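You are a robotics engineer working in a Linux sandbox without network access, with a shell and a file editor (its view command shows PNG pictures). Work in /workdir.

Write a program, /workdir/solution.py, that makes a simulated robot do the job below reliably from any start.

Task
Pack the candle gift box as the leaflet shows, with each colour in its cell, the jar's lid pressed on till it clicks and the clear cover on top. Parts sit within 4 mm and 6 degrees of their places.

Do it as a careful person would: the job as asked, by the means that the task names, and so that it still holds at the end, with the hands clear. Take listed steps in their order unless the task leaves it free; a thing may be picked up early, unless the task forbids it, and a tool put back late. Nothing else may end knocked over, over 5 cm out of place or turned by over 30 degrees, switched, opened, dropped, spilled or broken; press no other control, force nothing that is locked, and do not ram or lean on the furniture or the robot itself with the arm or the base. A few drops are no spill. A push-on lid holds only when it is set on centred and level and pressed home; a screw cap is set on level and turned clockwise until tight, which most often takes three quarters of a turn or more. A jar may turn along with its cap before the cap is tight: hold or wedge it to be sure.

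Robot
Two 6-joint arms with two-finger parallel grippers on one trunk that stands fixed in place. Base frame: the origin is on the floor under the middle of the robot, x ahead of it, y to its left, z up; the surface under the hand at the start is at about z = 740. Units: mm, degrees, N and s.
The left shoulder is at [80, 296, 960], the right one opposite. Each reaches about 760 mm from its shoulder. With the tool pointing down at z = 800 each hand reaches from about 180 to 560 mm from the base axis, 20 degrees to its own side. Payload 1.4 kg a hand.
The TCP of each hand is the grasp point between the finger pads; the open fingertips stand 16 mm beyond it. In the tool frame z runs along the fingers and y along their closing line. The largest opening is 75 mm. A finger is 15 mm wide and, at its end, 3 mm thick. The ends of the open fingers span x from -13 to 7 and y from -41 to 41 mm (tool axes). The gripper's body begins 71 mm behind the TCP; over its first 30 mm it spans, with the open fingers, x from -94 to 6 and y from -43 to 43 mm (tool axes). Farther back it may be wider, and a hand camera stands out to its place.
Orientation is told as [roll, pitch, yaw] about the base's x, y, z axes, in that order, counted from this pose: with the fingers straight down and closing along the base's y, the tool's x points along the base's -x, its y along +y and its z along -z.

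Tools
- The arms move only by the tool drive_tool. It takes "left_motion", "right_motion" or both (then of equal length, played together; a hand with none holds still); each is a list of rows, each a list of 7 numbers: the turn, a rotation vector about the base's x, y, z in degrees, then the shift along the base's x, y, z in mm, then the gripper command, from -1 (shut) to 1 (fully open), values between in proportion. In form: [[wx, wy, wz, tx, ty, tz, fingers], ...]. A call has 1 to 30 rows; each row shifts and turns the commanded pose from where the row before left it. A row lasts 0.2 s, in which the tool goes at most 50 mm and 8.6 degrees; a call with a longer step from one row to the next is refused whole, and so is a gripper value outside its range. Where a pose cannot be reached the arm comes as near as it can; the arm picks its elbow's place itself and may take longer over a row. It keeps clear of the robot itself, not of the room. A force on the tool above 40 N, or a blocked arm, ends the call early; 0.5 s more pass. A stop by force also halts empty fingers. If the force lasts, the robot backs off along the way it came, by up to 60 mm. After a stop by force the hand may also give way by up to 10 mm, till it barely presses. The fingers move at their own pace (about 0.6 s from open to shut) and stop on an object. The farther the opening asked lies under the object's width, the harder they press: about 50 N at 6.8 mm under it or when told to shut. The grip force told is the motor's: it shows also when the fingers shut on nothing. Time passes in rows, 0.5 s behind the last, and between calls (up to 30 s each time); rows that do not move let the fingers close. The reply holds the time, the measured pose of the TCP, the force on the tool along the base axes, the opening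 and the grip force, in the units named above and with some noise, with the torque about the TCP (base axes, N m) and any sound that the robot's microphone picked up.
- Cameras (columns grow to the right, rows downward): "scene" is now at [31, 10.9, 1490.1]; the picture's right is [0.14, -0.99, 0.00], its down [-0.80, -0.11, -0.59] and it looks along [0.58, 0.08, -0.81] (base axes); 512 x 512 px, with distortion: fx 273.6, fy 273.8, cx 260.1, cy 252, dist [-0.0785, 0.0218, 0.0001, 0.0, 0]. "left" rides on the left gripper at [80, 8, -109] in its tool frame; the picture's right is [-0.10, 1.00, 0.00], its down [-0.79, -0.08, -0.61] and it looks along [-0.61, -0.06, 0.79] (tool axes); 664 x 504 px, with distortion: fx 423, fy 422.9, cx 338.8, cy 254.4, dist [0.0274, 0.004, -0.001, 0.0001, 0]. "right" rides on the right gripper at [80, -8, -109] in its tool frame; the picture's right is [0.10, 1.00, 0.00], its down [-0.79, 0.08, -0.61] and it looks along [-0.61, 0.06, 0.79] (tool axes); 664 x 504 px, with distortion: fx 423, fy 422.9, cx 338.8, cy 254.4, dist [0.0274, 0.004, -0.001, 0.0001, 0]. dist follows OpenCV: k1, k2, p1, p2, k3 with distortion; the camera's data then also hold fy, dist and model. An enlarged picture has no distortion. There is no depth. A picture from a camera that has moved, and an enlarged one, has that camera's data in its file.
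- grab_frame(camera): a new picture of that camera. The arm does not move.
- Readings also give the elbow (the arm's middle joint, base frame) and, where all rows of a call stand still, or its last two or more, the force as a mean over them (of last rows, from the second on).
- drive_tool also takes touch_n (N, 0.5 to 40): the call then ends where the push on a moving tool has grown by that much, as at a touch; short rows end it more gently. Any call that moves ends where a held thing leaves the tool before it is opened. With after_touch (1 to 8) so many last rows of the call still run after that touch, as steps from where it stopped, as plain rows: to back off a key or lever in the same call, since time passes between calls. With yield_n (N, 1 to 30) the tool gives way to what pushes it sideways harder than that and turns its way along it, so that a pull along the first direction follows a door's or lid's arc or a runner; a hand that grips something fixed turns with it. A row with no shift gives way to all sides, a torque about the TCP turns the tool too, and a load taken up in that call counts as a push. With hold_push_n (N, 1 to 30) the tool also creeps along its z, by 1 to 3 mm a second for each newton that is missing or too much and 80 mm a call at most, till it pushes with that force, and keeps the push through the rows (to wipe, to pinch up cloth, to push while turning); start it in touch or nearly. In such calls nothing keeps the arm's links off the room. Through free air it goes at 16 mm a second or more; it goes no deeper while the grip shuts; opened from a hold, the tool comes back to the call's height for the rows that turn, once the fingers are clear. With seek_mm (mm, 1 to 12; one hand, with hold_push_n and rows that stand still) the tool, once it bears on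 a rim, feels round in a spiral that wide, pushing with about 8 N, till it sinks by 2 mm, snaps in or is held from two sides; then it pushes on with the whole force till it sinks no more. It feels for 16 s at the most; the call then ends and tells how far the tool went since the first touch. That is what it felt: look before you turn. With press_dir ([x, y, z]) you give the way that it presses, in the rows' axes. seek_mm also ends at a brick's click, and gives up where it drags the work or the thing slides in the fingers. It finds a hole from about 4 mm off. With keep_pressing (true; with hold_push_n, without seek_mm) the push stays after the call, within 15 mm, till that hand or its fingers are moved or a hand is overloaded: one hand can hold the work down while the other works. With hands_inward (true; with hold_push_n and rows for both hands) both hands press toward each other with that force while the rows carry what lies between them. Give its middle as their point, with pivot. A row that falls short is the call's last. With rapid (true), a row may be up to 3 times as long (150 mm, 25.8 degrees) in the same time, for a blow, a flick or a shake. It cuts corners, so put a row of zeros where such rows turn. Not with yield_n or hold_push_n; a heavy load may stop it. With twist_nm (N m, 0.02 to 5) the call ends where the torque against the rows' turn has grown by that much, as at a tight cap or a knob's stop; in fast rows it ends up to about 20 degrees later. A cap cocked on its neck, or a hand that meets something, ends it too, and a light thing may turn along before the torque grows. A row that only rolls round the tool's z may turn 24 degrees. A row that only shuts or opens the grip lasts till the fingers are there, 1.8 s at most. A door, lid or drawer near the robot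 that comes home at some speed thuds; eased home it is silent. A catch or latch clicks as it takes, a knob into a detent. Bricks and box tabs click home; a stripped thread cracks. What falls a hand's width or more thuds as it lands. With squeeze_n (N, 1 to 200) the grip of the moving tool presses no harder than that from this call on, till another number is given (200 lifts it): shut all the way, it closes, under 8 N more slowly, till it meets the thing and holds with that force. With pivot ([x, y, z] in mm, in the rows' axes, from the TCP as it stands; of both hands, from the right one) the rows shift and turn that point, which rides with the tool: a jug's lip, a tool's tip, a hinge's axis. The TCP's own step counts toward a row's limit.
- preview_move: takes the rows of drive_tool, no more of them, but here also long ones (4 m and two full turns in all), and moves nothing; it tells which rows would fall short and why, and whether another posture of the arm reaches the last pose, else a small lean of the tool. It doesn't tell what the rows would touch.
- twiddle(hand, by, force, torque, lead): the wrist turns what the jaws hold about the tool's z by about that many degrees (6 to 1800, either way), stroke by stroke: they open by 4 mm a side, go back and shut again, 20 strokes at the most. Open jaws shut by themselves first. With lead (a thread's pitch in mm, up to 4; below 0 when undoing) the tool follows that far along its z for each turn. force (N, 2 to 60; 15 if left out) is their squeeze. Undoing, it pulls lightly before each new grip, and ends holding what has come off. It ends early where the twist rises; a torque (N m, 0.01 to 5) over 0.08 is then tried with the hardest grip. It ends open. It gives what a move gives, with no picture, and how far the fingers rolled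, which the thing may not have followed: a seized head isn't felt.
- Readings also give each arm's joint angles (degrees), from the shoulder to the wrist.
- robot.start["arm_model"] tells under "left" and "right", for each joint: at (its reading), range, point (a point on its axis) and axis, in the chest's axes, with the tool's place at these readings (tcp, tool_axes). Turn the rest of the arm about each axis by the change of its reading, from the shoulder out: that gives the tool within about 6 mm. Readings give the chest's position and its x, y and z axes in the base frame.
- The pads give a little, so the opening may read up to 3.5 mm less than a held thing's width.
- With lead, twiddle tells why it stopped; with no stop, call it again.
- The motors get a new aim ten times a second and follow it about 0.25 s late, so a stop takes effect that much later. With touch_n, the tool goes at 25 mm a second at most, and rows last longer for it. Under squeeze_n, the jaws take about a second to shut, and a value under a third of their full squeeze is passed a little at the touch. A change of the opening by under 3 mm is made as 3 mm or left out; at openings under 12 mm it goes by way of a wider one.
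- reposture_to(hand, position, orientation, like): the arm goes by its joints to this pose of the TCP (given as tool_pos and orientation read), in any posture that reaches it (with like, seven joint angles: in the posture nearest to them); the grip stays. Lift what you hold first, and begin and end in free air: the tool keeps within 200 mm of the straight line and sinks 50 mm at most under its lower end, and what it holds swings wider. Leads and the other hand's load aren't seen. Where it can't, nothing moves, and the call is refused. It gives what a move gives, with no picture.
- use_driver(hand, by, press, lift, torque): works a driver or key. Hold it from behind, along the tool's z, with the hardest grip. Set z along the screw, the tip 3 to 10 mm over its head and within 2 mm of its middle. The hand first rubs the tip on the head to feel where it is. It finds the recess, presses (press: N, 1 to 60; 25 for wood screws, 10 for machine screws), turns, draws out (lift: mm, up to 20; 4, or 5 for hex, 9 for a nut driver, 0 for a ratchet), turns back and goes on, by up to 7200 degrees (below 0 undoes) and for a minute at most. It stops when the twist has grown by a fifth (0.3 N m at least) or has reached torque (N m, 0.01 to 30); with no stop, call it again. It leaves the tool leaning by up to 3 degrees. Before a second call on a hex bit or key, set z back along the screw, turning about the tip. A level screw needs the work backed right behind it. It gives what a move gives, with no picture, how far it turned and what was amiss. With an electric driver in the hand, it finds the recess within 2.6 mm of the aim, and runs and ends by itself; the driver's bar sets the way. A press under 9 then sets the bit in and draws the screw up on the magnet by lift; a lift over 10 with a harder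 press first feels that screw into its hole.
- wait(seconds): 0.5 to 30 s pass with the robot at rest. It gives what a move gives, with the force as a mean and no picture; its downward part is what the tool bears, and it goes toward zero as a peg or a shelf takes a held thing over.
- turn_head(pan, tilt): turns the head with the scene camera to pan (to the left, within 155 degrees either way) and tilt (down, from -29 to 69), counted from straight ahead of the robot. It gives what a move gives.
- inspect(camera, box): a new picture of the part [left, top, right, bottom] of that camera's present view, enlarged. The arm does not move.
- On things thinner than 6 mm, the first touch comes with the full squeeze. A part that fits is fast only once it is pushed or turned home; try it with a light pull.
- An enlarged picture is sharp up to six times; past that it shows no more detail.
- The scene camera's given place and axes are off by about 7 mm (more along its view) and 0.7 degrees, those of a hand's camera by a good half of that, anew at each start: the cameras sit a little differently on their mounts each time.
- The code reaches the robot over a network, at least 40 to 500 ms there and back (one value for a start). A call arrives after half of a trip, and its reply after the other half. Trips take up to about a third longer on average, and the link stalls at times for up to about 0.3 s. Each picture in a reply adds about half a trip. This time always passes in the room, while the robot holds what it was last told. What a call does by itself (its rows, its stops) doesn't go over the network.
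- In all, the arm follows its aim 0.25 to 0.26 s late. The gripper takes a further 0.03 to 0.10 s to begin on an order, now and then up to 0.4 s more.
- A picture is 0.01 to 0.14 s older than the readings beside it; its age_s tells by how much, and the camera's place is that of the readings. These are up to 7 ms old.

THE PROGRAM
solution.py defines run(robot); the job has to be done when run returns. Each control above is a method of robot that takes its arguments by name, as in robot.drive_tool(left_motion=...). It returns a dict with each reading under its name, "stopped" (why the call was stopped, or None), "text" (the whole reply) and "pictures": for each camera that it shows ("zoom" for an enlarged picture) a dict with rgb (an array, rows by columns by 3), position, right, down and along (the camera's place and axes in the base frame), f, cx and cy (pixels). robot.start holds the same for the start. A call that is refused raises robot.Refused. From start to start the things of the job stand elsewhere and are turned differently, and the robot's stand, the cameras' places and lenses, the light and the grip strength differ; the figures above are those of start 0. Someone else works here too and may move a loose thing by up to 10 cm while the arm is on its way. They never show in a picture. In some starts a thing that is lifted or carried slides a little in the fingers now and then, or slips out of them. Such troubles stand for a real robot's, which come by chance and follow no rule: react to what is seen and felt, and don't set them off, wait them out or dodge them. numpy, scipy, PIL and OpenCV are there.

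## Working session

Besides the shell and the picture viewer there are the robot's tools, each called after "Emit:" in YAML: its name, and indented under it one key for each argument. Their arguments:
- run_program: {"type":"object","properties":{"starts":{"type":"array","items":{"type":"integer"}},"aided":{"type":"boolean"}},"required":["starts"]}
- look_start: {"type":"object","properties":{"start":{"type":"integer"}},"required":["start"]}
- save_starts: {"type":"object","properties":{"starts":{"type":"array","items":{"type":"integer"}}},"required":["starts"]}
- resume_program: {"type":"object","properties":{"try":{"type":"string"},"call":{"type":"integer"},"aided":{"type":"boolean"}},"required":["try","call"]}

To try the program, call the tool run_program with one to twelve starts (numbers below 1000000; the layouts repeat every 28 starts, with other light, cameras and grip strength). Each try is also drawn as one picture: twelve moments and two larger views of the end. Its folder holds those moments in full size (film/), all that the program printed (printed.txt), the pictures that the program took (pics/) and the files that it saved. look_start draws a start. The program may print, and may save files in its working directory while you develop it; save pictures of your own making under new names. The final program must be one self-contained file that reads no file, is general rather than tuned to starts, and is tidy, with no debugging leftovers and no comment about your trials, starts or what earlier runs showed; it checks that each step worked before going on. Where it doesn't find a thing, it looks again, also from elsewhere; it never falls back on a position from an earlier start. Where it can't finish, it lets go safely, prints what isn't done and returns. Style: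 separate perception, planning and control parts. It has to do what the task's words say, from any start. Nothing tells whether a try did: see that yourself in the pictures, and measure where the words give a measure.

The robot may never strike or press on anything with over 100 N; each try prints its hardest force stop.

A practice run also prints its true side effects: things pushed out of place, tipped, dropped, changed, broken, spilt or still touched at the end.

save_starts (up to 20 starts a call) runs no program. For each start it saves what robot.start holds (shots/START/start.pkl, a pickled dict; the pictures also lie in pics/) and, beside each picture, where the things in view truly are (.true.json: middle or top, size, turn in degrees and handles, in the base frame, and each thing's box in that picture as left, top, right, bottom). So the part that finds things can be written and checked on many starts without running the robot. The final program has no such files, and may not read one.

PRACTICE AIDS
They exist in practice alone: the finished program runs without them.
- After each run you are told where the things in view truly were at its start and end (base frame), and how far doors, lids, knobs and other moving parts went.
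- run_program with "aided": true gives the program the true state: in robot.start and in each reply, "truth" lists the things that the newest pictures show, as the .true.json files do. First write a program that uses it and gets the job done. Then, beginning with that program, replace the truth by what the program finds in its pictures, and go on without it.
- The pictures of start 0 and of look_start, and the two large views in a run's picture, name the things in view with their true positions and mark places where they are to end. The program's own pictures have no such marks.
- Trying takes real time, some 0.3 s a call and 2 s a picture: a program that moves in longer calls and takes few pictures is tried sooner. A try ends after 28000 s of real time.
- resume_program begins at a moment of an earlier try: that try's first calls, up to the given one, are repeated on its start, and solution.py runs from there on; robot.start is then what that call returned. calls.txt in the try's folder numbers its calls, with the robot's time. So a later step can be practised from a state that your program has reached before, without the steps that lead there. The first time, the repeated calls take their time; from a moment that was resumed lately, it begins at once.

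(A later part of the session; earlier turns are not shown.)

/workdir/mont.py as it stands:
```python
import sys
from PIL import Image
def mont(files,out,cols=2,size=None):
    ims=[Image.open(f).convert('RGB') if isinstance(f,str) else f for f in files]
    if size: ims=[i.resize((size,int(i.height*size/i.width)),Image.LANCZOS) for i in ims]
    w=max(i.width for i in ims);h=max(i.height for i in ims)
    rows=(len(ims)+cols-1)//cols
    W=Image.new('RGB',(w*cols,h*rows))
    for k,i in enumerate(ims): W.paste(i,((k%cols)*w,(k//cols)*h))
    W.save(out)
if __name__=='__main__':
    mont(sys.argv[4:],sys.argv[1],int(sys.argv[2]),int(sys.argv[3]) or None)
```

View /workdir/runs/034_start76/film.png

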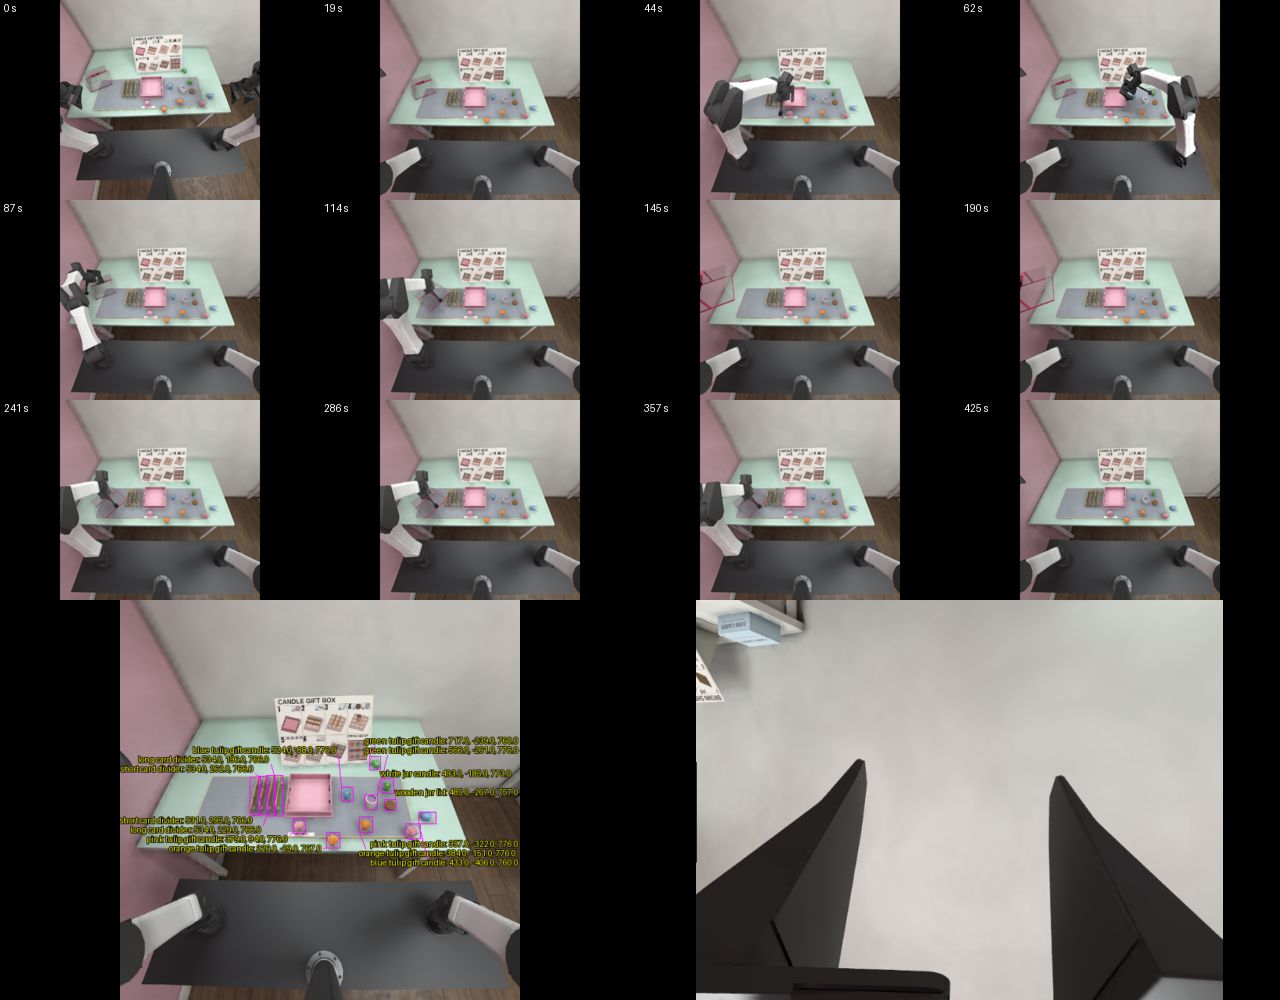

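```bash
cd /workdir; cut -c1-190 runs/034_start76/log.txt | sed -n '39,110p' | grep -v "^        step"; echo ...; cut -c1-190 runs/034_start76/log.txt | sed -n '180,230p' | grep -v "^        step"
```

```text
   travel right lack -12.0 34
LEG 50 cover left cost 121 [654.21 542.69 777.47] -> [521.77 413.4  749.  ] [ 0.72 -0.18 -0.67]
   travel left lack -12.0 38
   sight v017 cover score 136 share 0.64 surprise 1.2 [ 0.45  0.22 -0.49 -1.76 -0.21  2.75]
   travel left lack -12.0 10
      settle 2 [-0.3   0.59  0.13 -1.52  0.16 -2.79]
   sight v018 cover score 79 share 0.43 surprise 1.4 [ 0.07 -0.23 -0.48 -1.31 -1.8  -0.72]
      settle 2 [-0.88 -1.1  -0.07  0.16  0.2   0.02]
   gripped 19.3 [-1.21 -0.4   0.36 -2.14 -0.17 -1.75]
   rise [ 0.01 -0.04  0.13 -0.73 -0.27 71.53]
   travel left lack -4.7 39
   load v019 None score 27 share 0.14 surprise 1.5 [ 0.12 -0.48 -1.    5.11 -0.03  2.16]
      settle 13 [  0.5    2.71  -1.98 -14.78  -0.67 -10.84]
   push [-0. -0. -1.] 0.0 [ -0.36   4.54  -0.37 -23.42  -3.13 -19.15] [-0.4  0.5  6.1]
TROUBLE the cover does not go into its place
   travel left lack -8.1 32
   box v020 score 434 share 0.77 [-0.01  0.04 -0.07]
SURVEY 14 box [534.39  62.84] -0.42
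      short divider [  0.18 228.83  -0.78] tilt 0.4 yaw 0.1 share 0.58
   travel left lack -10.6 25
   load v023 None score 28 share 0.15 surprise 0.7 [-0.02 -4.16 -0.27  2.05 -0.    1.04]
      settle 13 [ -0.26   1.69  -1.1  -11.78  -3.17  -8.84]
   push [-0. -0. -1.] 0.0 [ -1.33   3.    -0.15 -17.01  -5.08 -18.69] [ 1.3 -1.2  7.7]
TROUBLE the cover does not go into its place
   travel left lack -9.4 32
   box v024 score 430 share 0.77 [-0.01  0.02 -0.04]
SURVEY 14 box [534.41  62.8 ] -0.43
      short divider [ -1.09 230.99  -0.49] tilt 0.3 yaw 0.1 share 0.86
   travel left lack -9.2 25
   load v027 None score 28 share 0.15 surprise 0.7 [-0.01 -3.17 -0.77  2.23  0.01  1.62]
...
   travel left lack -8.8 34
   box v040 score 436 share 0.78 [-0.02  0.22  0.15]
SURVEY 14 box [534.85  63.05] -0.45
TROUBLE the cover does not go into its place
   travel left lack -10.1 28
   load v043 None score 32 share 0.16 surprise 3.6 [ 0.06 -7.63 -1.01 -5.75  0.03 -3.32]
      settle 13 [-1.02  0.84 -2.41 -8.95 -6.36 -8.22]
   push [-0. -0. -1.] 0.0 [ -2.22   3.19  -1.53 -12.76  -9.09 -18.05] [-3.4 -0.8 12.9]
TROUBLE the cover does not go into its place
   travel left lack -1.0 39
      TEXT heard: thud
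      TEXT heard: thud
   rise [ -1.06   4.25   0.04 -13.1   -4.79  34.99]
   travel left lack -7.5 27
```

```bash
cd /workdir; cat src/ctl.py; sed -n 1,178p src/kin.py
```

```text
from plan import *
from close import *

# ---------------------------------------------------------------- control: the arm's soft joints

# The robot takes a row's turn and shift in steps of this size.
ROW_GRAIN = np.array([0.01] * 3 + [0.1] * 3)
STIFFNESS = np.array([80.0, 80.0, 80.0, 20.0, 10.0, 10.0])


class Trouble(Exception):
    """A step did not go as planned; the scene has to be looked at anew."""


class Lag:
    """Kalman filter for how far the joints stay behind their aims.

    State: the mass at the hand that the motors do not allow for, a bias of each joint, and its friction band.
    """

    BAND = np.array([0.4, 1.2, 0.78, 0.62, 0.6, 0.56])
    UNLOADED, LOADED = np.array([[1, 0.41, 1, 0.85, 1, 1], [0, 0.2, 0, 0.13, 0, 0]])
    SCATTER = np.array([0.12, 0.25, 0.35, 0.25, 0.13, 0.13])
    # A short kick of the aim moves a joint by a share of what lies beyond so many friction bands.
    KICK_FROM, KICK_SHARE = np.array([[1.6, 1.7, 2.0, 1.2, 1.25, 1.1], [0.33, 0.6, 0.5, 0.42, 0.3, 0.32]])

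    def __init__(self, hand):
        self.hand = hand
        self.x = np.r_[0.08, np.zeros(6), self.BAND]
        self.cov = np.diag(np.r_[0.08, np.full(6, 0.08), 0.15 * self.BAND] ** 2)

    def per_newton(self, q):
        """The degrees by which each joint has to be aimed higher for a newton that weighs on the hand."""
        tools = forward(self.hand, np.asarray(q)[..., None, :] + 0.05 * np.vstack([np.zeros(6), np.eye(6)]))
        height = tools[..., 2, 3]
        return np.degrees(np.degrees(height[..., 1:] - height[..., :1]) / 50 / STIFFNESS)

    def give(self, q):
        """The millimetres by which the hand yields to a newton from below."""
        return float(np.radians(self.per_newton(q)) ** 2 @ STIFFNESS * 1000)

    def terms(self, q, sense):
        weight = 9.81 * self.per_newton(q)
        band = sense * (self.UNLOADED + self.LOADED * np.abs(weight))
        bias = np.ones_like(weight)[..., None] * np.eye(6)
        return np.concatenate([weight[..., None], bias, band[..., None] * np.eye(6)], -1)

    def aims(self, q, sense=0.0):
        """The aims at which the joints rest at q, or arrive there moving in that sense."""
        return q + self.terms(q, sense) @ self.x

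    def kick(self, q, step, boost):
        return self.aims(q, np.sign(step) * (self.KICK_FROM + boost)) + step / self.KICK_SHARE

    def learn(self, q, aim, sense):
        self.cov += np.diag(np.r_[0.004, np.full(6, 0.01), 0.01 * self.BAND] ** 2)
        for j, row in zip(np.flatnonzero(sense), self.terms(q, sense)[sense != 0]):
            variance = row @ self.cov @ row + self.SCATTER[j] ** 2
            gain = self.cov @ row / variance
            self.x += gain * np.clip(aim[j] - q[j] - row @ self.x, *np.array([-2, 2]) * math.sqrt(variance))
            self.cov -= np.outer(gain, row @ self.cov)

    def slipped(self, by):
        """Joints that were to stay put have moved by these angles, so their bias is other than thought."""
        self.x[1:7] -= 0.6 * by
        self.cov[1:7, 1:7] += np.diag(0.4 * by) ** 2

    def take_on(self, mass):
        self.x[0] += mass
        self.cov[0, 0] += (0.3 * mass) ** 2


class Arm:
    """Drives one arm along paths of joint readings, making up for its joints' lag."""

    FINE = [0, 3, 4, 5]

    def __init__(self, robot, hand):
        self.robot, self.hand = robot, hand
        self.tracker, self.lag = HandTracker(hand), Lag(hand)
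        self.q = None
        self.fingers = 1.0
        self.load = None
        self.sounds = ""
        self.read(robot.start)
        self.aim, self.command = self.q.copy(), forward(hand, self.q)

    def read(self, reply):
        h = self.hand
        told = told_pose(reply[h + "_tool_pos"], reply[h + "_orientation"])
        q = np.delete(np.array(reply[h + "_joint angles"], float), 2)
        weight = np.array([20.0] * 3 + [10.0] * 3)
        slopes = pose_slopes(lambda at: forward(h, at), q) * weight[:, None]
        q += np.linalg.solve(slopes.T @ slopes + 100 * np.eye(6), slopes.T @ (gap(told, forward(h, q)) * weight))
        if self.q is not None:
            self.tracker.moved(np.abs(q - self.q).sum())
        self.q, self.reply = q, reply
        self.opening = float(reply[h + "_grip_width"])
        self.force = np.array(reply[h + "_contact_force"], float)  # DEV
        self.sounds += "".join(line for line in reply["text"].lower().splitlines() if line.startswith("heard"))

    @property
    def tool(self):
        return self.tracker.tool(self.q)

    def play(self, aims, **options):
        """Sends joint aims as rows of the tool's motion."""
        aims = np.clip(np.atleast_2d(aims), JOINT_LOW + 0.3, JOINT_HIGH - 0.3)
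        rows = []
        for target in forward(self.hand, aims):
            step = gap(target, self.command)
            for left in range(max(1, math.ceil(max(norm(step[:3]) / 8.4, norm(step[3:]) / 49))), 0, -1):
                row = np.round(gap(target, self.command) / left / ROW_GRAIN) * ROW_GRAIN
                self.command = nudged(self.command, row)
                rows.append(row.tolist() + [self.fingers])
        for first in range(0, len(rows), 30):
            self.read(self.robot.drive_tool(**{self.hand + "_motion": rows[first:first + 30]}, **options))
            stopped = self.reply["stopped"]
            if stopped or "out of reach" in self.reply["text"]:
                log("STOP", stopped, [l for l in self.reply["text"].splitlines() if "reach" in l], aims[-1])
                self.reset_aim()
                if stopped or first + 30 < len(rows):
                    raise Trouble("the %s hand was stopped: %s" % (self.hand, stopped or "out of reach"))
                return
        self.aim = aims[-1]

    def reset_aim(self):
        """Sets the robot's aim to where the arm is, so that it is known again."""
        self.aim = np.clip(self.lag.aims(self.q), JOINT_LOW + 1, JOINT_HIGH - 1)
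        tool = forward(self.hand, self.aim)
        angles = Rotation.from_matrix(tool[:3, :3] @ TOOL_DOWN).as_euler("xyz", degrees=True).round(1)
        self.command = told_pose(tool[:3, 3].round(1), angles)
        try:
            self.read(self.robot.reposture_to(hand=self.hand, position=self.command[:3, 3].tolist(),
                                              orientation=angles.tolist(), like=np.insert(self.aim, 2, 0).tolist()))
        except self.robot.Refused:
            log("REFUSED reposture")
            self.lag.cov[1:7, 1:7] += np.diag(Lag.BAND ** 2)

    def follow(self, path, pace=30.0, free=True):
        """Goes through the path at pace mm a row and leaves the joints at rest; free: nothing is touched."""
        path = np.vstack([self.q, path])
        poses = forward(self.hand, path)
        steps = np.array([gap(b, a) for a, b in zip(poses, poses[1:])])
        sizes = [np.linalg.norm(steps[:, 3:], axis=1), 4.5 * np.linalg.norm(steps[:, :3], axis=1),
                 3.5 * np.abs(np.diff(path, axis=0)).max(1)]
        length = np.r_[0, np.cumsum(np.max(sizes, 0))]
        count = math.ceil(length[-1] / pace + 1e-6)
        speeds = np.r_[0.4, 0.8, np.ones(count - 2), 0.6, 0.25] if count > 2 else np.ones(count)
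        marks = np.cumsum(speeds) / speeds.sum() * length[-1]
        points = np.stack([np.interp(marks, length, path[:, j]) for j in range(6)], 1)
        change = np.diff(np.vstack([self.q, points]), axis=0)
        sense = np.sign(change) * (np.abs(change) > 0.01) * (np.abs(change).sum(0) > 0.08)
        aims = self.lag.aims(points, sense)
        self.play(np.vstack([aims, aims[-1], aims[-1], self.lag.aims(points[-1])]))
        if free and norm(self.aim - self.lag.aims(points[-1])) < 1e-6:
            self.lag.learn(self.q, aims[-1], sense[-1] * (change[-4:].sum(0) * sense[-1] > 0.8))

    def line(self, target, spacing=8.0):
        """The readings along a straight way to a true pose."""
        now = self.tool
        step = gap(target, now)
        count = max(1, math.ceil(max(norm(step[3:]), 4 * norm(step[:3])) / spacing))
        path, room = self.tracker.solve([nudged(now, step * (i + 1) / count) for i in range(count)])
        if room[-1] < -4:
            raise Trouble("the %s hand cannot reach its aim" % self.hand)
        return np.clip(path, JOINT_LOW + 1, JOINT_HIGH - 1)

    def go(self, target, pace=12.0, free=True):
        self.follow(self.line(target), pace, free)

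    def miss(self, target, at):
        return gap(target @ pose(None, at), self.tool @ pose(None, at))

    def settle(self, target, tolerance, at=(0.0, 0.0, 0.0), tries=13, free=True):
        """Brings the tool's point `at` within the tolerance (turn, shift; base axes) of its target.

        The shoulder and elbow slip in jumps, so the finer joints do the work wherever they can,
        and the tolerance widens as the tries go on.
        """
        tolerance, boost = np.asarray(tolerance, float), np.zeros(6)
        for tried in range(tries + 1):
            miss = self.miss(target, at) / tolerance
            if np.abs(miss).max() <= 1 + 0.15 * max(0, tried - 4) or tried == tries:
                break
            slopes = pose_slopes(lambda q: self.tracker.tool(q) @ pose(None, at), self.q) / tolerance[:, None]
            for joints in (self.FINE, self.FINE + [1], list(range(6))):
                step = np.zeros(6)
                part = slopes[:, joints]
                step[joints] = np.linalg.solve(part.T @ part + 0.02 * np.eye(len(joints)), part.T @ miss)
                if np.abs(miss - slopes @ step).max() < 0.7:
                    break
            step[np.abs(slopes * step).max(0) < 0.3] = 0
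            before = self.q
            if np.abs(step).max() > 0.9:
                self.follow(before + step / max(1.0, np.abs(step).max() / 6), 8.0, free)
            else:
                self.play([self.lag.kick(before, step, boost), self.lag.aims(before + step)])
                boost += 0.8 * np.clip(np.abs(step) - np.sign(step) * (self.q - before), -0.3, 0.3) / Lag.BAND
            self.lag.slipped((self.q - before) * (free & (step == 0) & (np.abs(self.q - before) > 0.5)))
            log("        step", step, self.q - before, miss)
        log("      settle", tried, miss * tolerance)

    def grip(self, opening, squeeze=None, rows=2):
        """Sets the fingers' opening (0 shuts them) with the arm at rest."""
        self.fingers = float(np.clip(2 * opening / FULL_OPENING - 1, -1, 1))
        options = {} if squeeze is None else {"squeeze_n": squeeze}
        self.play([self.aim] * rows, **options)

    @property
    def clicked(self):
        return "snap" in self.sounds or "click" in self.sounds

    def press(self, forces):
        """Pushes straight down with each force in turn, by aiming beyond the soft joints; ends at a click."""
        rest, per_newton = self.lag.aims(self.q), self.lag.per_newton(self.q)
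        with contextlib.suppress(Trouble):
            for force in itertools.takewhile(lambda _: not self.clicked, forces):
                aim = rest - force * per_newton
                self.play([(self.aim + aim) / 2, aim, aim, aim])
                log("   press", force, self.tool[:3, 3], self.force, self.sounds)
            rest = self.lag.aims(self.q)
            self.play([(self.aim + rest) / 2, rest, rest])

    def look(self):
        """A picture of the hand's camera with the fingers blocked out."""
        view = take_picture(self.robot, self.hand)
        view.camera = self.tracker.camera(self.q)
        self.tracker.block_hand(view, self.opening)
        return view
"""Packs the candle gift box as its leaflet shows: dividers, jar, lid, tulips by colour, clear cover.

Perception fits edge models of the box, the leaflet and the parts to the pictures (Scene, Load), and
learns from the box where each hand truly is (HandTracker). Planning chooses the next open place, the
hand, the grasp and a free way (next_leg, Planner, route). Control drives the soft joints (Arm) and
carries out one pick and place (Worker). Job surveys the table after every move, and goes on from what
it sees, until all parts are measured in their places.

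Units are mm, degrees and N; a pose is a 4 by 4 matrix in the base frame unless another is named.
"""
import contextlib
import copy
import itertools
import math
from collections import namedtuple

import numpy as np
import cv2
from scipy.spatial.transform import Rotation

# ---------------------------------------------------------------- geometry helpers

HANDS = ("left", "right")
SIDE = {"left": 1.0, "right": -1.0}
TOOL_DOWN = np.diag([-1.0, 1.0, -1.0])
UP = np.array([0.0, 0.0, 1.0])


def axis_rot(axis, degrees):
    """Rotation matrices about x (0), y (1) or z (2); takes a number or an array."""
    a = np.radians(np.asarray(degrees, float))
    i, j = (axis + 1) % 3, (axis + 2) % 3
    m = np.zeros(a.shape + (3, 3))
    m[..., axis, axis] = 1.0
    m[..., i, i] = m[..., j, j] = np.cos(a)
    m[..., j, i] = np.sin(a)
    m[..., i, j] = -np.sin(a)
    return m


def exp_rot(degrees):
    return cv2.Rodrigues(np.radians(np.asarray(degrees, float)))[0]


def log_rot(m):
    return Rotation.from_matrix(m).as_rotvec(degrees=True)


def turn_onto(a, b):
    """The least rotation that takes one direction to another."""
    axis = np.cross(a, b)
    return exp_rot(unit(axis) * math.degrees(math.atan2(norm(axis), np.dot(a, b))))


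def pose(rot=None, pos=(0.0, 0.0, 0.0)):
    t = np.eye(4)
    if rot is not None:
        t[:3, :3] = rot
    t[:3, 3] = pos
    return t


def inv(t):
    return pose(t[:3, :3].T, -t[:3, :3].T @ t[:3, 3])


def apply(t, points):
    return np.asarray(points, float) @ t[:3, :3].T + t[:3, 3]


def shifted(t, by):
    return pose(t[:3, :3], t[:3, 3] + by)


def nudged(t, six):
    """The pose turned about its own origin and shifted, both in the outer axes."""
    return pose(exp_rot(six[:3]) @ t[:3, :3], t[:3, 3] + six[3:6])


def gap(target, now):
    """Turn (degrees) and shift (mm) that lead from one pose to another."""
    return np.r_[log_rot(target[:3, :3] @ now[:3, :3].T), target[:3, 3] - now[:3, 3]]


def unit(v):
    v = np.asarray(v, float)
    return v / max(np.linalg.norm(v), 1e-9)


def norm(v):
    return float(np.linalg.norm(v))


def wrap(degrees, period=360.0):
    return (degrees + period / 2) % period - period / 2


def yaw_of(t):
    return math.degrees(math.atan2(t[1, 0], t[0, 0]))


def tilt_of(t):
    return math.degrees(math.acos(np.clip(t[2, 2], -1, 1)))


def told_pose(position, orientation):
    return pose(Rotation.from_euler("xyz", orientation, degrees=True).as_matrix() @ TOOL_DOWN, position)


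def tool_rot(yaw, lean=0.0, side=0.0):
    """Fingers down, turned by yaw, leaning away from the camera and to the side."""
    return axis_rot(2, yaw) @ axis_rot(0, side) @ axis_rot(1, -np.asarray(lean, float)) @ TOOL_DOWN


# ---------------------------------------------------------------- arm kinematics

SHOULDER_OFFSET, UPPER_ARM, FOREARM, FOREARM_BEND, WRIST_LINK = 20.0, 264.0, 252.25, 13.76, 74.0
TCP_FROM_WRIST = np.array([44.0, 0.0, 166.3])
JOINT_LOW = np.array([-148.0, -88.0, 18.0, -88.0, 2.0, -118.0])
JOINT_HIGH = np.array([173.0, 118.0, 175.0, 88.0, 178.0, 118.0])


def arm_root(hand):
    return np.array([60.0, 300.0 * SIDE[hand], 960.0])


def arm_chain(hand, q):
    """Tool poses and the shoulder, elbow and two wrist points for rows of joint angles."""
    q = np.asarray(q, float)
    s = SIDE[hand]
    swing = axis_rot(2, -s * q[..., 0])
    shoulder = arm_root(hand) + SHOULDER_OFFSET * swing[..., :, 0]
    elbow = shoulder + UPPER_ARM * (swing @ axis_rot(1, q[..., 1]))[..., :, 2]
    wrist = elbow + FOREARM * (swing @ axis_rot(1, q[..., 1] + q[..., 2] - FOREARM_BEND))[..., :, 2]
    link = swing @ axis_rot(1, q[..., 1] + q[..., 2] + q[..., 3])
    centre = wrist + WRIST_LINK * link[..., :, 2]
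    rot = link @ axis_rot(0, -s * (q[..., 4] - 90.0)) @ axis_rot(2, -s * q[..., 5])
    t = np.zeros(q.shape[:-1] + (4, 4))
    t[..., :3, :3] = rot
    t[..., :3, 3] = centre + rot @ TCP_FROM_WRIST
    t[..., 3, 3] = 1.0
    return t, np.stack([shoulder, elbow, wrist, centre], -2)


def forward(hand, q):
    return arm_chain(hand, q)[0]


def inverse(hand, t):
    """Joint angles for tool poses, and the room left to the arm's full stretch (below 0: too far)."""
    s = SIDE[hand]
    rot = t[..., :3, :3]
    centre = t[..., :3, 3] - rot @ TCP_FROM_WRIST - arm_root(hand)
    azimuth = np.degrees(np.arctan2(centre[..., 1], centre[..., 0]))
    local = axis_rot(2, -azimuth) @ rot
    swing = -np.degrees(np.arcsin(np.clip(local[..., 1, 2], -1, 1)))
    pitch = np.degrees(np.arctan2(local[..., 0, 2], local[..., 2, 2])) % 360.0
    rest = axis_rot(0, -swing) @ axis_rot(1, -pitch) @ local
    roll = np.degrees(np.arctan2(rest[..., 1, 0], rest[..., 0, 0]))
    out = np.hypot(centre[..., 0], centre[..., 1]) - SHOULDER_OFFSET - WRIST_LINK * np.sin(np.radians(pitch))
    up = centre[..., 2] - WRIST_LINK * np.cos(np.radians(pitch))
    span = np.hypot(out, up)
    bend = np.arccos(np.clip((span ** 2 - UPPER_ARM ** 2 - FOREARM ** 2) / (2 * UPPER_ARM * FOREARM), -1, 1))
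    lift = np.degrees(np.arctan2(out, up) - np.arctan2(FOREARM * np.sin(bend), UPPER_ARM + FOREARM * np.cos(bend)))
    elbow = np.degrees(bend) + FOREARM_BEND
    q = np.stack([-s * azimuth, lift, elbow, pitch - lift - elbow, 90.0 - s * swing, -s * roll], -1)
    return q, UPPER_ARM + FOREARM - span


def joint_room(q):
    """Degrees left to the nearest joint limit."""
    return np.minimum(q - JOINT_LOW, JOINT_HIGH - q).min(-1)


def pose_slopes(locate, q):
    """How the pose locate(q) turns and shifts for a degree of each joint (6 by 6)."""
    poses = locate(q + 0.05 * np.vstack([np.zeros(6), np.eye(6)]))
    return np.stack([gap(t, poses[0]) for t in poses[1:]], 1) / 0.05
```

```bash
cd /workdir; ls runs/034_start76/*.png | head -60 | xargs -n1 basename | tr '\n' ' '; ls runs/034_start76/film; python3 mont.py /tmp/m.png 3 500 runs/034_start76/v017*.png runs/034_start76/v018*.png runs/034_start76/v019*.png runs/034_start76/v023*.png runs/034_start76/v027*.png runs/034_start76/v043*.png; cat src/close.py
```

```text
film.png v000_s_.png v001_sz_.png v002_sz_.png v003_sz_.png v004_sz_.png v005_sz_.png v006_sz_.png v007_sz_.png v008_sz_survey.png v009_sz_survey.png v010_sz_survey.png v011_l_cal.png v012_l_cal.png v013_l_cal.png v014_r_cal.png v015_r_cal.png v016_r_cal.png v017_l_cover_pick.png v018_l_cover_pick.png v019_l_cover_place.png v020_sz_survey.png v021_sz_survey.png v022_sz_survey.png v023_l_cover_again.png v024_sz_survey.png v025_sz_survey.png v026_sz_survey.png v027_l_cover_again.png v028_sz_survey.png v029_sz_survey.png v030_sz_survey.png v031_l_cover_again.png v032_sz_survey.png v033_sz_survey.png v034_sz_survey.png v035_l_cover_again.png v036_sz_survey.png v037_sz_survey.png v038_sz_survey.png v039_l_cover_again.png v040_sz_survey.png v041_sz_survey.png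 v042_sz_survey.png v043_l_cover_again.png 00_0s.png
01_19s.png
02_44s.png
03_62s.png
04_87s.png
05_114s.png
06_145s.png
07_190s.png
08_241s.png
09_286s.png
10_357s.png
11_425s.png
from scene import *

# ---------------------------------------------------------------- perception: parts at and in the hand

# How a part may have slid between the fingers: a turn about their closing line, and shifts along the pads.
SMALL_SLIDES = np.vstack([np.zeros(3), np.diag([8.0, 5.0, 5.0]), np.diag([-8.0, -5.0, -5.0])])
LARGE_SLIDES = [(turn, x, z) for turn in (-32, -20, -10, 0, 10, 20, 32) for x in (-7, 0, 7) for z in (-6, 1, 8)]
# How far a part that has not slid may sit from where it was grasped (turns and shifts in the tool frame).
HELD_SPREAD = {**dict.fromkeys(CARDS, (0.3, 1, 0.3, 1.2, 0.3, 1)), **dict.fromkeys(ROUND, (2, 3, 2, 2, 0.6, 2)),
               "cover": (1, 1.5, 2, 2, 0.7, 2)}
# The share of a part's edges at which it counts as seen.
SEEN = 0.24


def landmarks(scene, skip=None):
    """The things by which a hand finds its true pose: the box and the dividers."""
    cards = [p for p in scene.parts if p is not skip and p.kind in CARDS and scene.in_box(p.middle, 170)]
    return [(scene.box_model(), scene.box)] + [(scene.visible(p)(p.pose), p.pose) for p in cards]


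def sight_part(scene, part, view, doubt=1.0):
    """Measures a part in a picture of the hand's camera; gives the share of its edges that show."""
    if part.kind in CARDS:
        spread = np.array([0.5, 0.5, 0.8, 3, 3, 2])
    elif part.kind == "cover":
        spread = np.array([1.2, 1.2, 2, 5, 5, 3])
    elif tilt_of(part.pose) < 2.5:
        spread = np.array([0.6, 0.6, 8, 5, 5, 2])
    else:
        spread = np.array([8, 8, 8, 5, 5, 3.5])
    start, middle = part.pose, apply(part.pose, UP * part.size[2] * 0.7)
    sight = Sight(view, scene.visible(part)(start), lambda x: inv(view.camera) @ part.nudged(start, x), 1.6,
                  1.0 if part.kind in ROUND else 0.6)
    starts = [np.zeros(6)]
    for turn in best_shifts(sight, starts[0], int(40 * doubt), 3):
        pixel = view.project(exp_rot(turn) @ apply(inv(view.camera), middle))
        starts.append(np.r_[0, 0, 0, view.on_level(pixel, middle[2]) - middle])
    if part.kind == "lid" and spread[0] > 1 and doubt >= 1:
        out = scene.board_depth(middle)[1]
        starts += [x + np.r_[np.cross(UP, out) * tilt, 0, 0, 0] for x in starts[:2] for tilt in (-10, 10)]
    if part.kind == "tulip" and spread[0] < 1 and doubt >= 1 and scene.in_box(middle):
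        # In a cell, the head camera does not show how the lobes are turned.
        spread[2] = 20
        starts += [x + np.r_[0, 0, turn, 0, 0, 0] for x in starts[:2] for turn in (-20, 20)]
    fits = [fit_edges([sight], x, spread * doubt, (10, 6, 4, 2.5, 2)) for x in starts]
    fit = max(fits, key=lambda f: f.share - 0.004 * f.surprise)
    log("   sight", view.name, part.name, "score %.0f share %.2f surprise %.1f" % (fit.score, fit.share, fit.surprise), fit.x)
    if fit.surprise > 60:
        return 0.0
    if fit.share > SEEN and fit.score > 6:
        part.pose = part.nudged(start, fit.x)
    return fit.share


class Load:
    """A part between the fingers, and its pose in the tool frame."""

    def __init__(self, part, held):
        self.part, self.origin, self.goal, self.attempts, self.doubtful = part, part.pose, None, 0, False
        # The shut fingers have squared the part: a divider lies flat between them, and so does the axis of any other.
        axis, normal = held[:3, 2], held[:3, 1] * np.sign(held[1, 1])
        held = pose(turn_onto(normal, (0, 1, 0)) if part.kind in CARDS else turn_onto(axis, axis * (1, 0, 1))) @ held
        self.grasped = self.held = self.seat = shifted(held, (0, -held[1, 3], 0))

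    def blocking(self, view, tool):
        """A copy of the picture with the part blocked out."""
        view = copy.copy(view)
        if self.part.kind != "cover":
            block_out(view, [apply(inv(view.camera) @ tool @ self.held, self.part.corners())], 6)
        return view

    def measure(self, scene, tracker, q, close, far=None):
        """Finds how the part sits, from the hand's picture and the head's; tells whether they agree with it being held.

        `seat` also takes up the hand's own error. A part that is hidden keeps its pose.
        """
        part, tool, to_camera = self.part, tracker.tool(q), inv(tracker.mount())

        def held(x):
            return pose(exp_rot(x[:3]), x[3:6]) @ self.held

        def merit(fit):
            return fit.share - 0.003 * fit.surprise

        leeway, last = (1.2, (3, 3)) if part.kind in ROUND else (0.6, (2, 2))
        model = scene.visible(part)(tool @ self.held)
        near_model = held_lid_edges if part.kind == "lid" else model
        sights = [Sight(close, near_model, lambda x: to_camera @ held(x), 2.5, leeway)]
        if far is not None:
            sights.append(Sight(far, model, lambda x: inv(far.camera) @ nudged(tool, x[6:]) @ held(x)))
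        spread = np.r_[HELD_SPREAD[part.kind], 0.15, 0.15, 0.15, 0.5, 0.5, 0.5]
        fit = fit_edges(sights, np.zeros(12), spread, (8, 5, 3, *last))
        if fit.tried < 15:
            return True
        for slides, wider in ((SMALL_SLIDES, (6, 5, 5)), (LARGE_SLIDES, (20, 10, 10))):
            spread[[1, 3, 5]] = wider
            starts = [np.r_[0, turn, 0, x, 0, z, np.zeros(6)] for turn, x, z in slides]
            slid = max((fit_edges(sights, start, spread, (14, 8, 5, 3, *last)) for start in starts), key=merit)
            fit = slid if merit(slid) > 1.2 * merit(fit) and slid.score > fit.score + 3 else fit
            if fit.share > 0.36:
                break
        log("   load", close.name, far and far.name, "score %.0f share %.2f surprise %.1f" % (fit.score, fit.share, fit.surprise), fit.x[:6])
        if fit.share < 0.28:
            return False
        self.doubtful |= abs(fit.x[1]) > 2 or norm(fit.x[3:6]) > 2.5
        self.held, self.seat = held(fit.x), inv(tool) @ nudged(tool, fit.x[6:]) @ held(fit.x)
        return True
```

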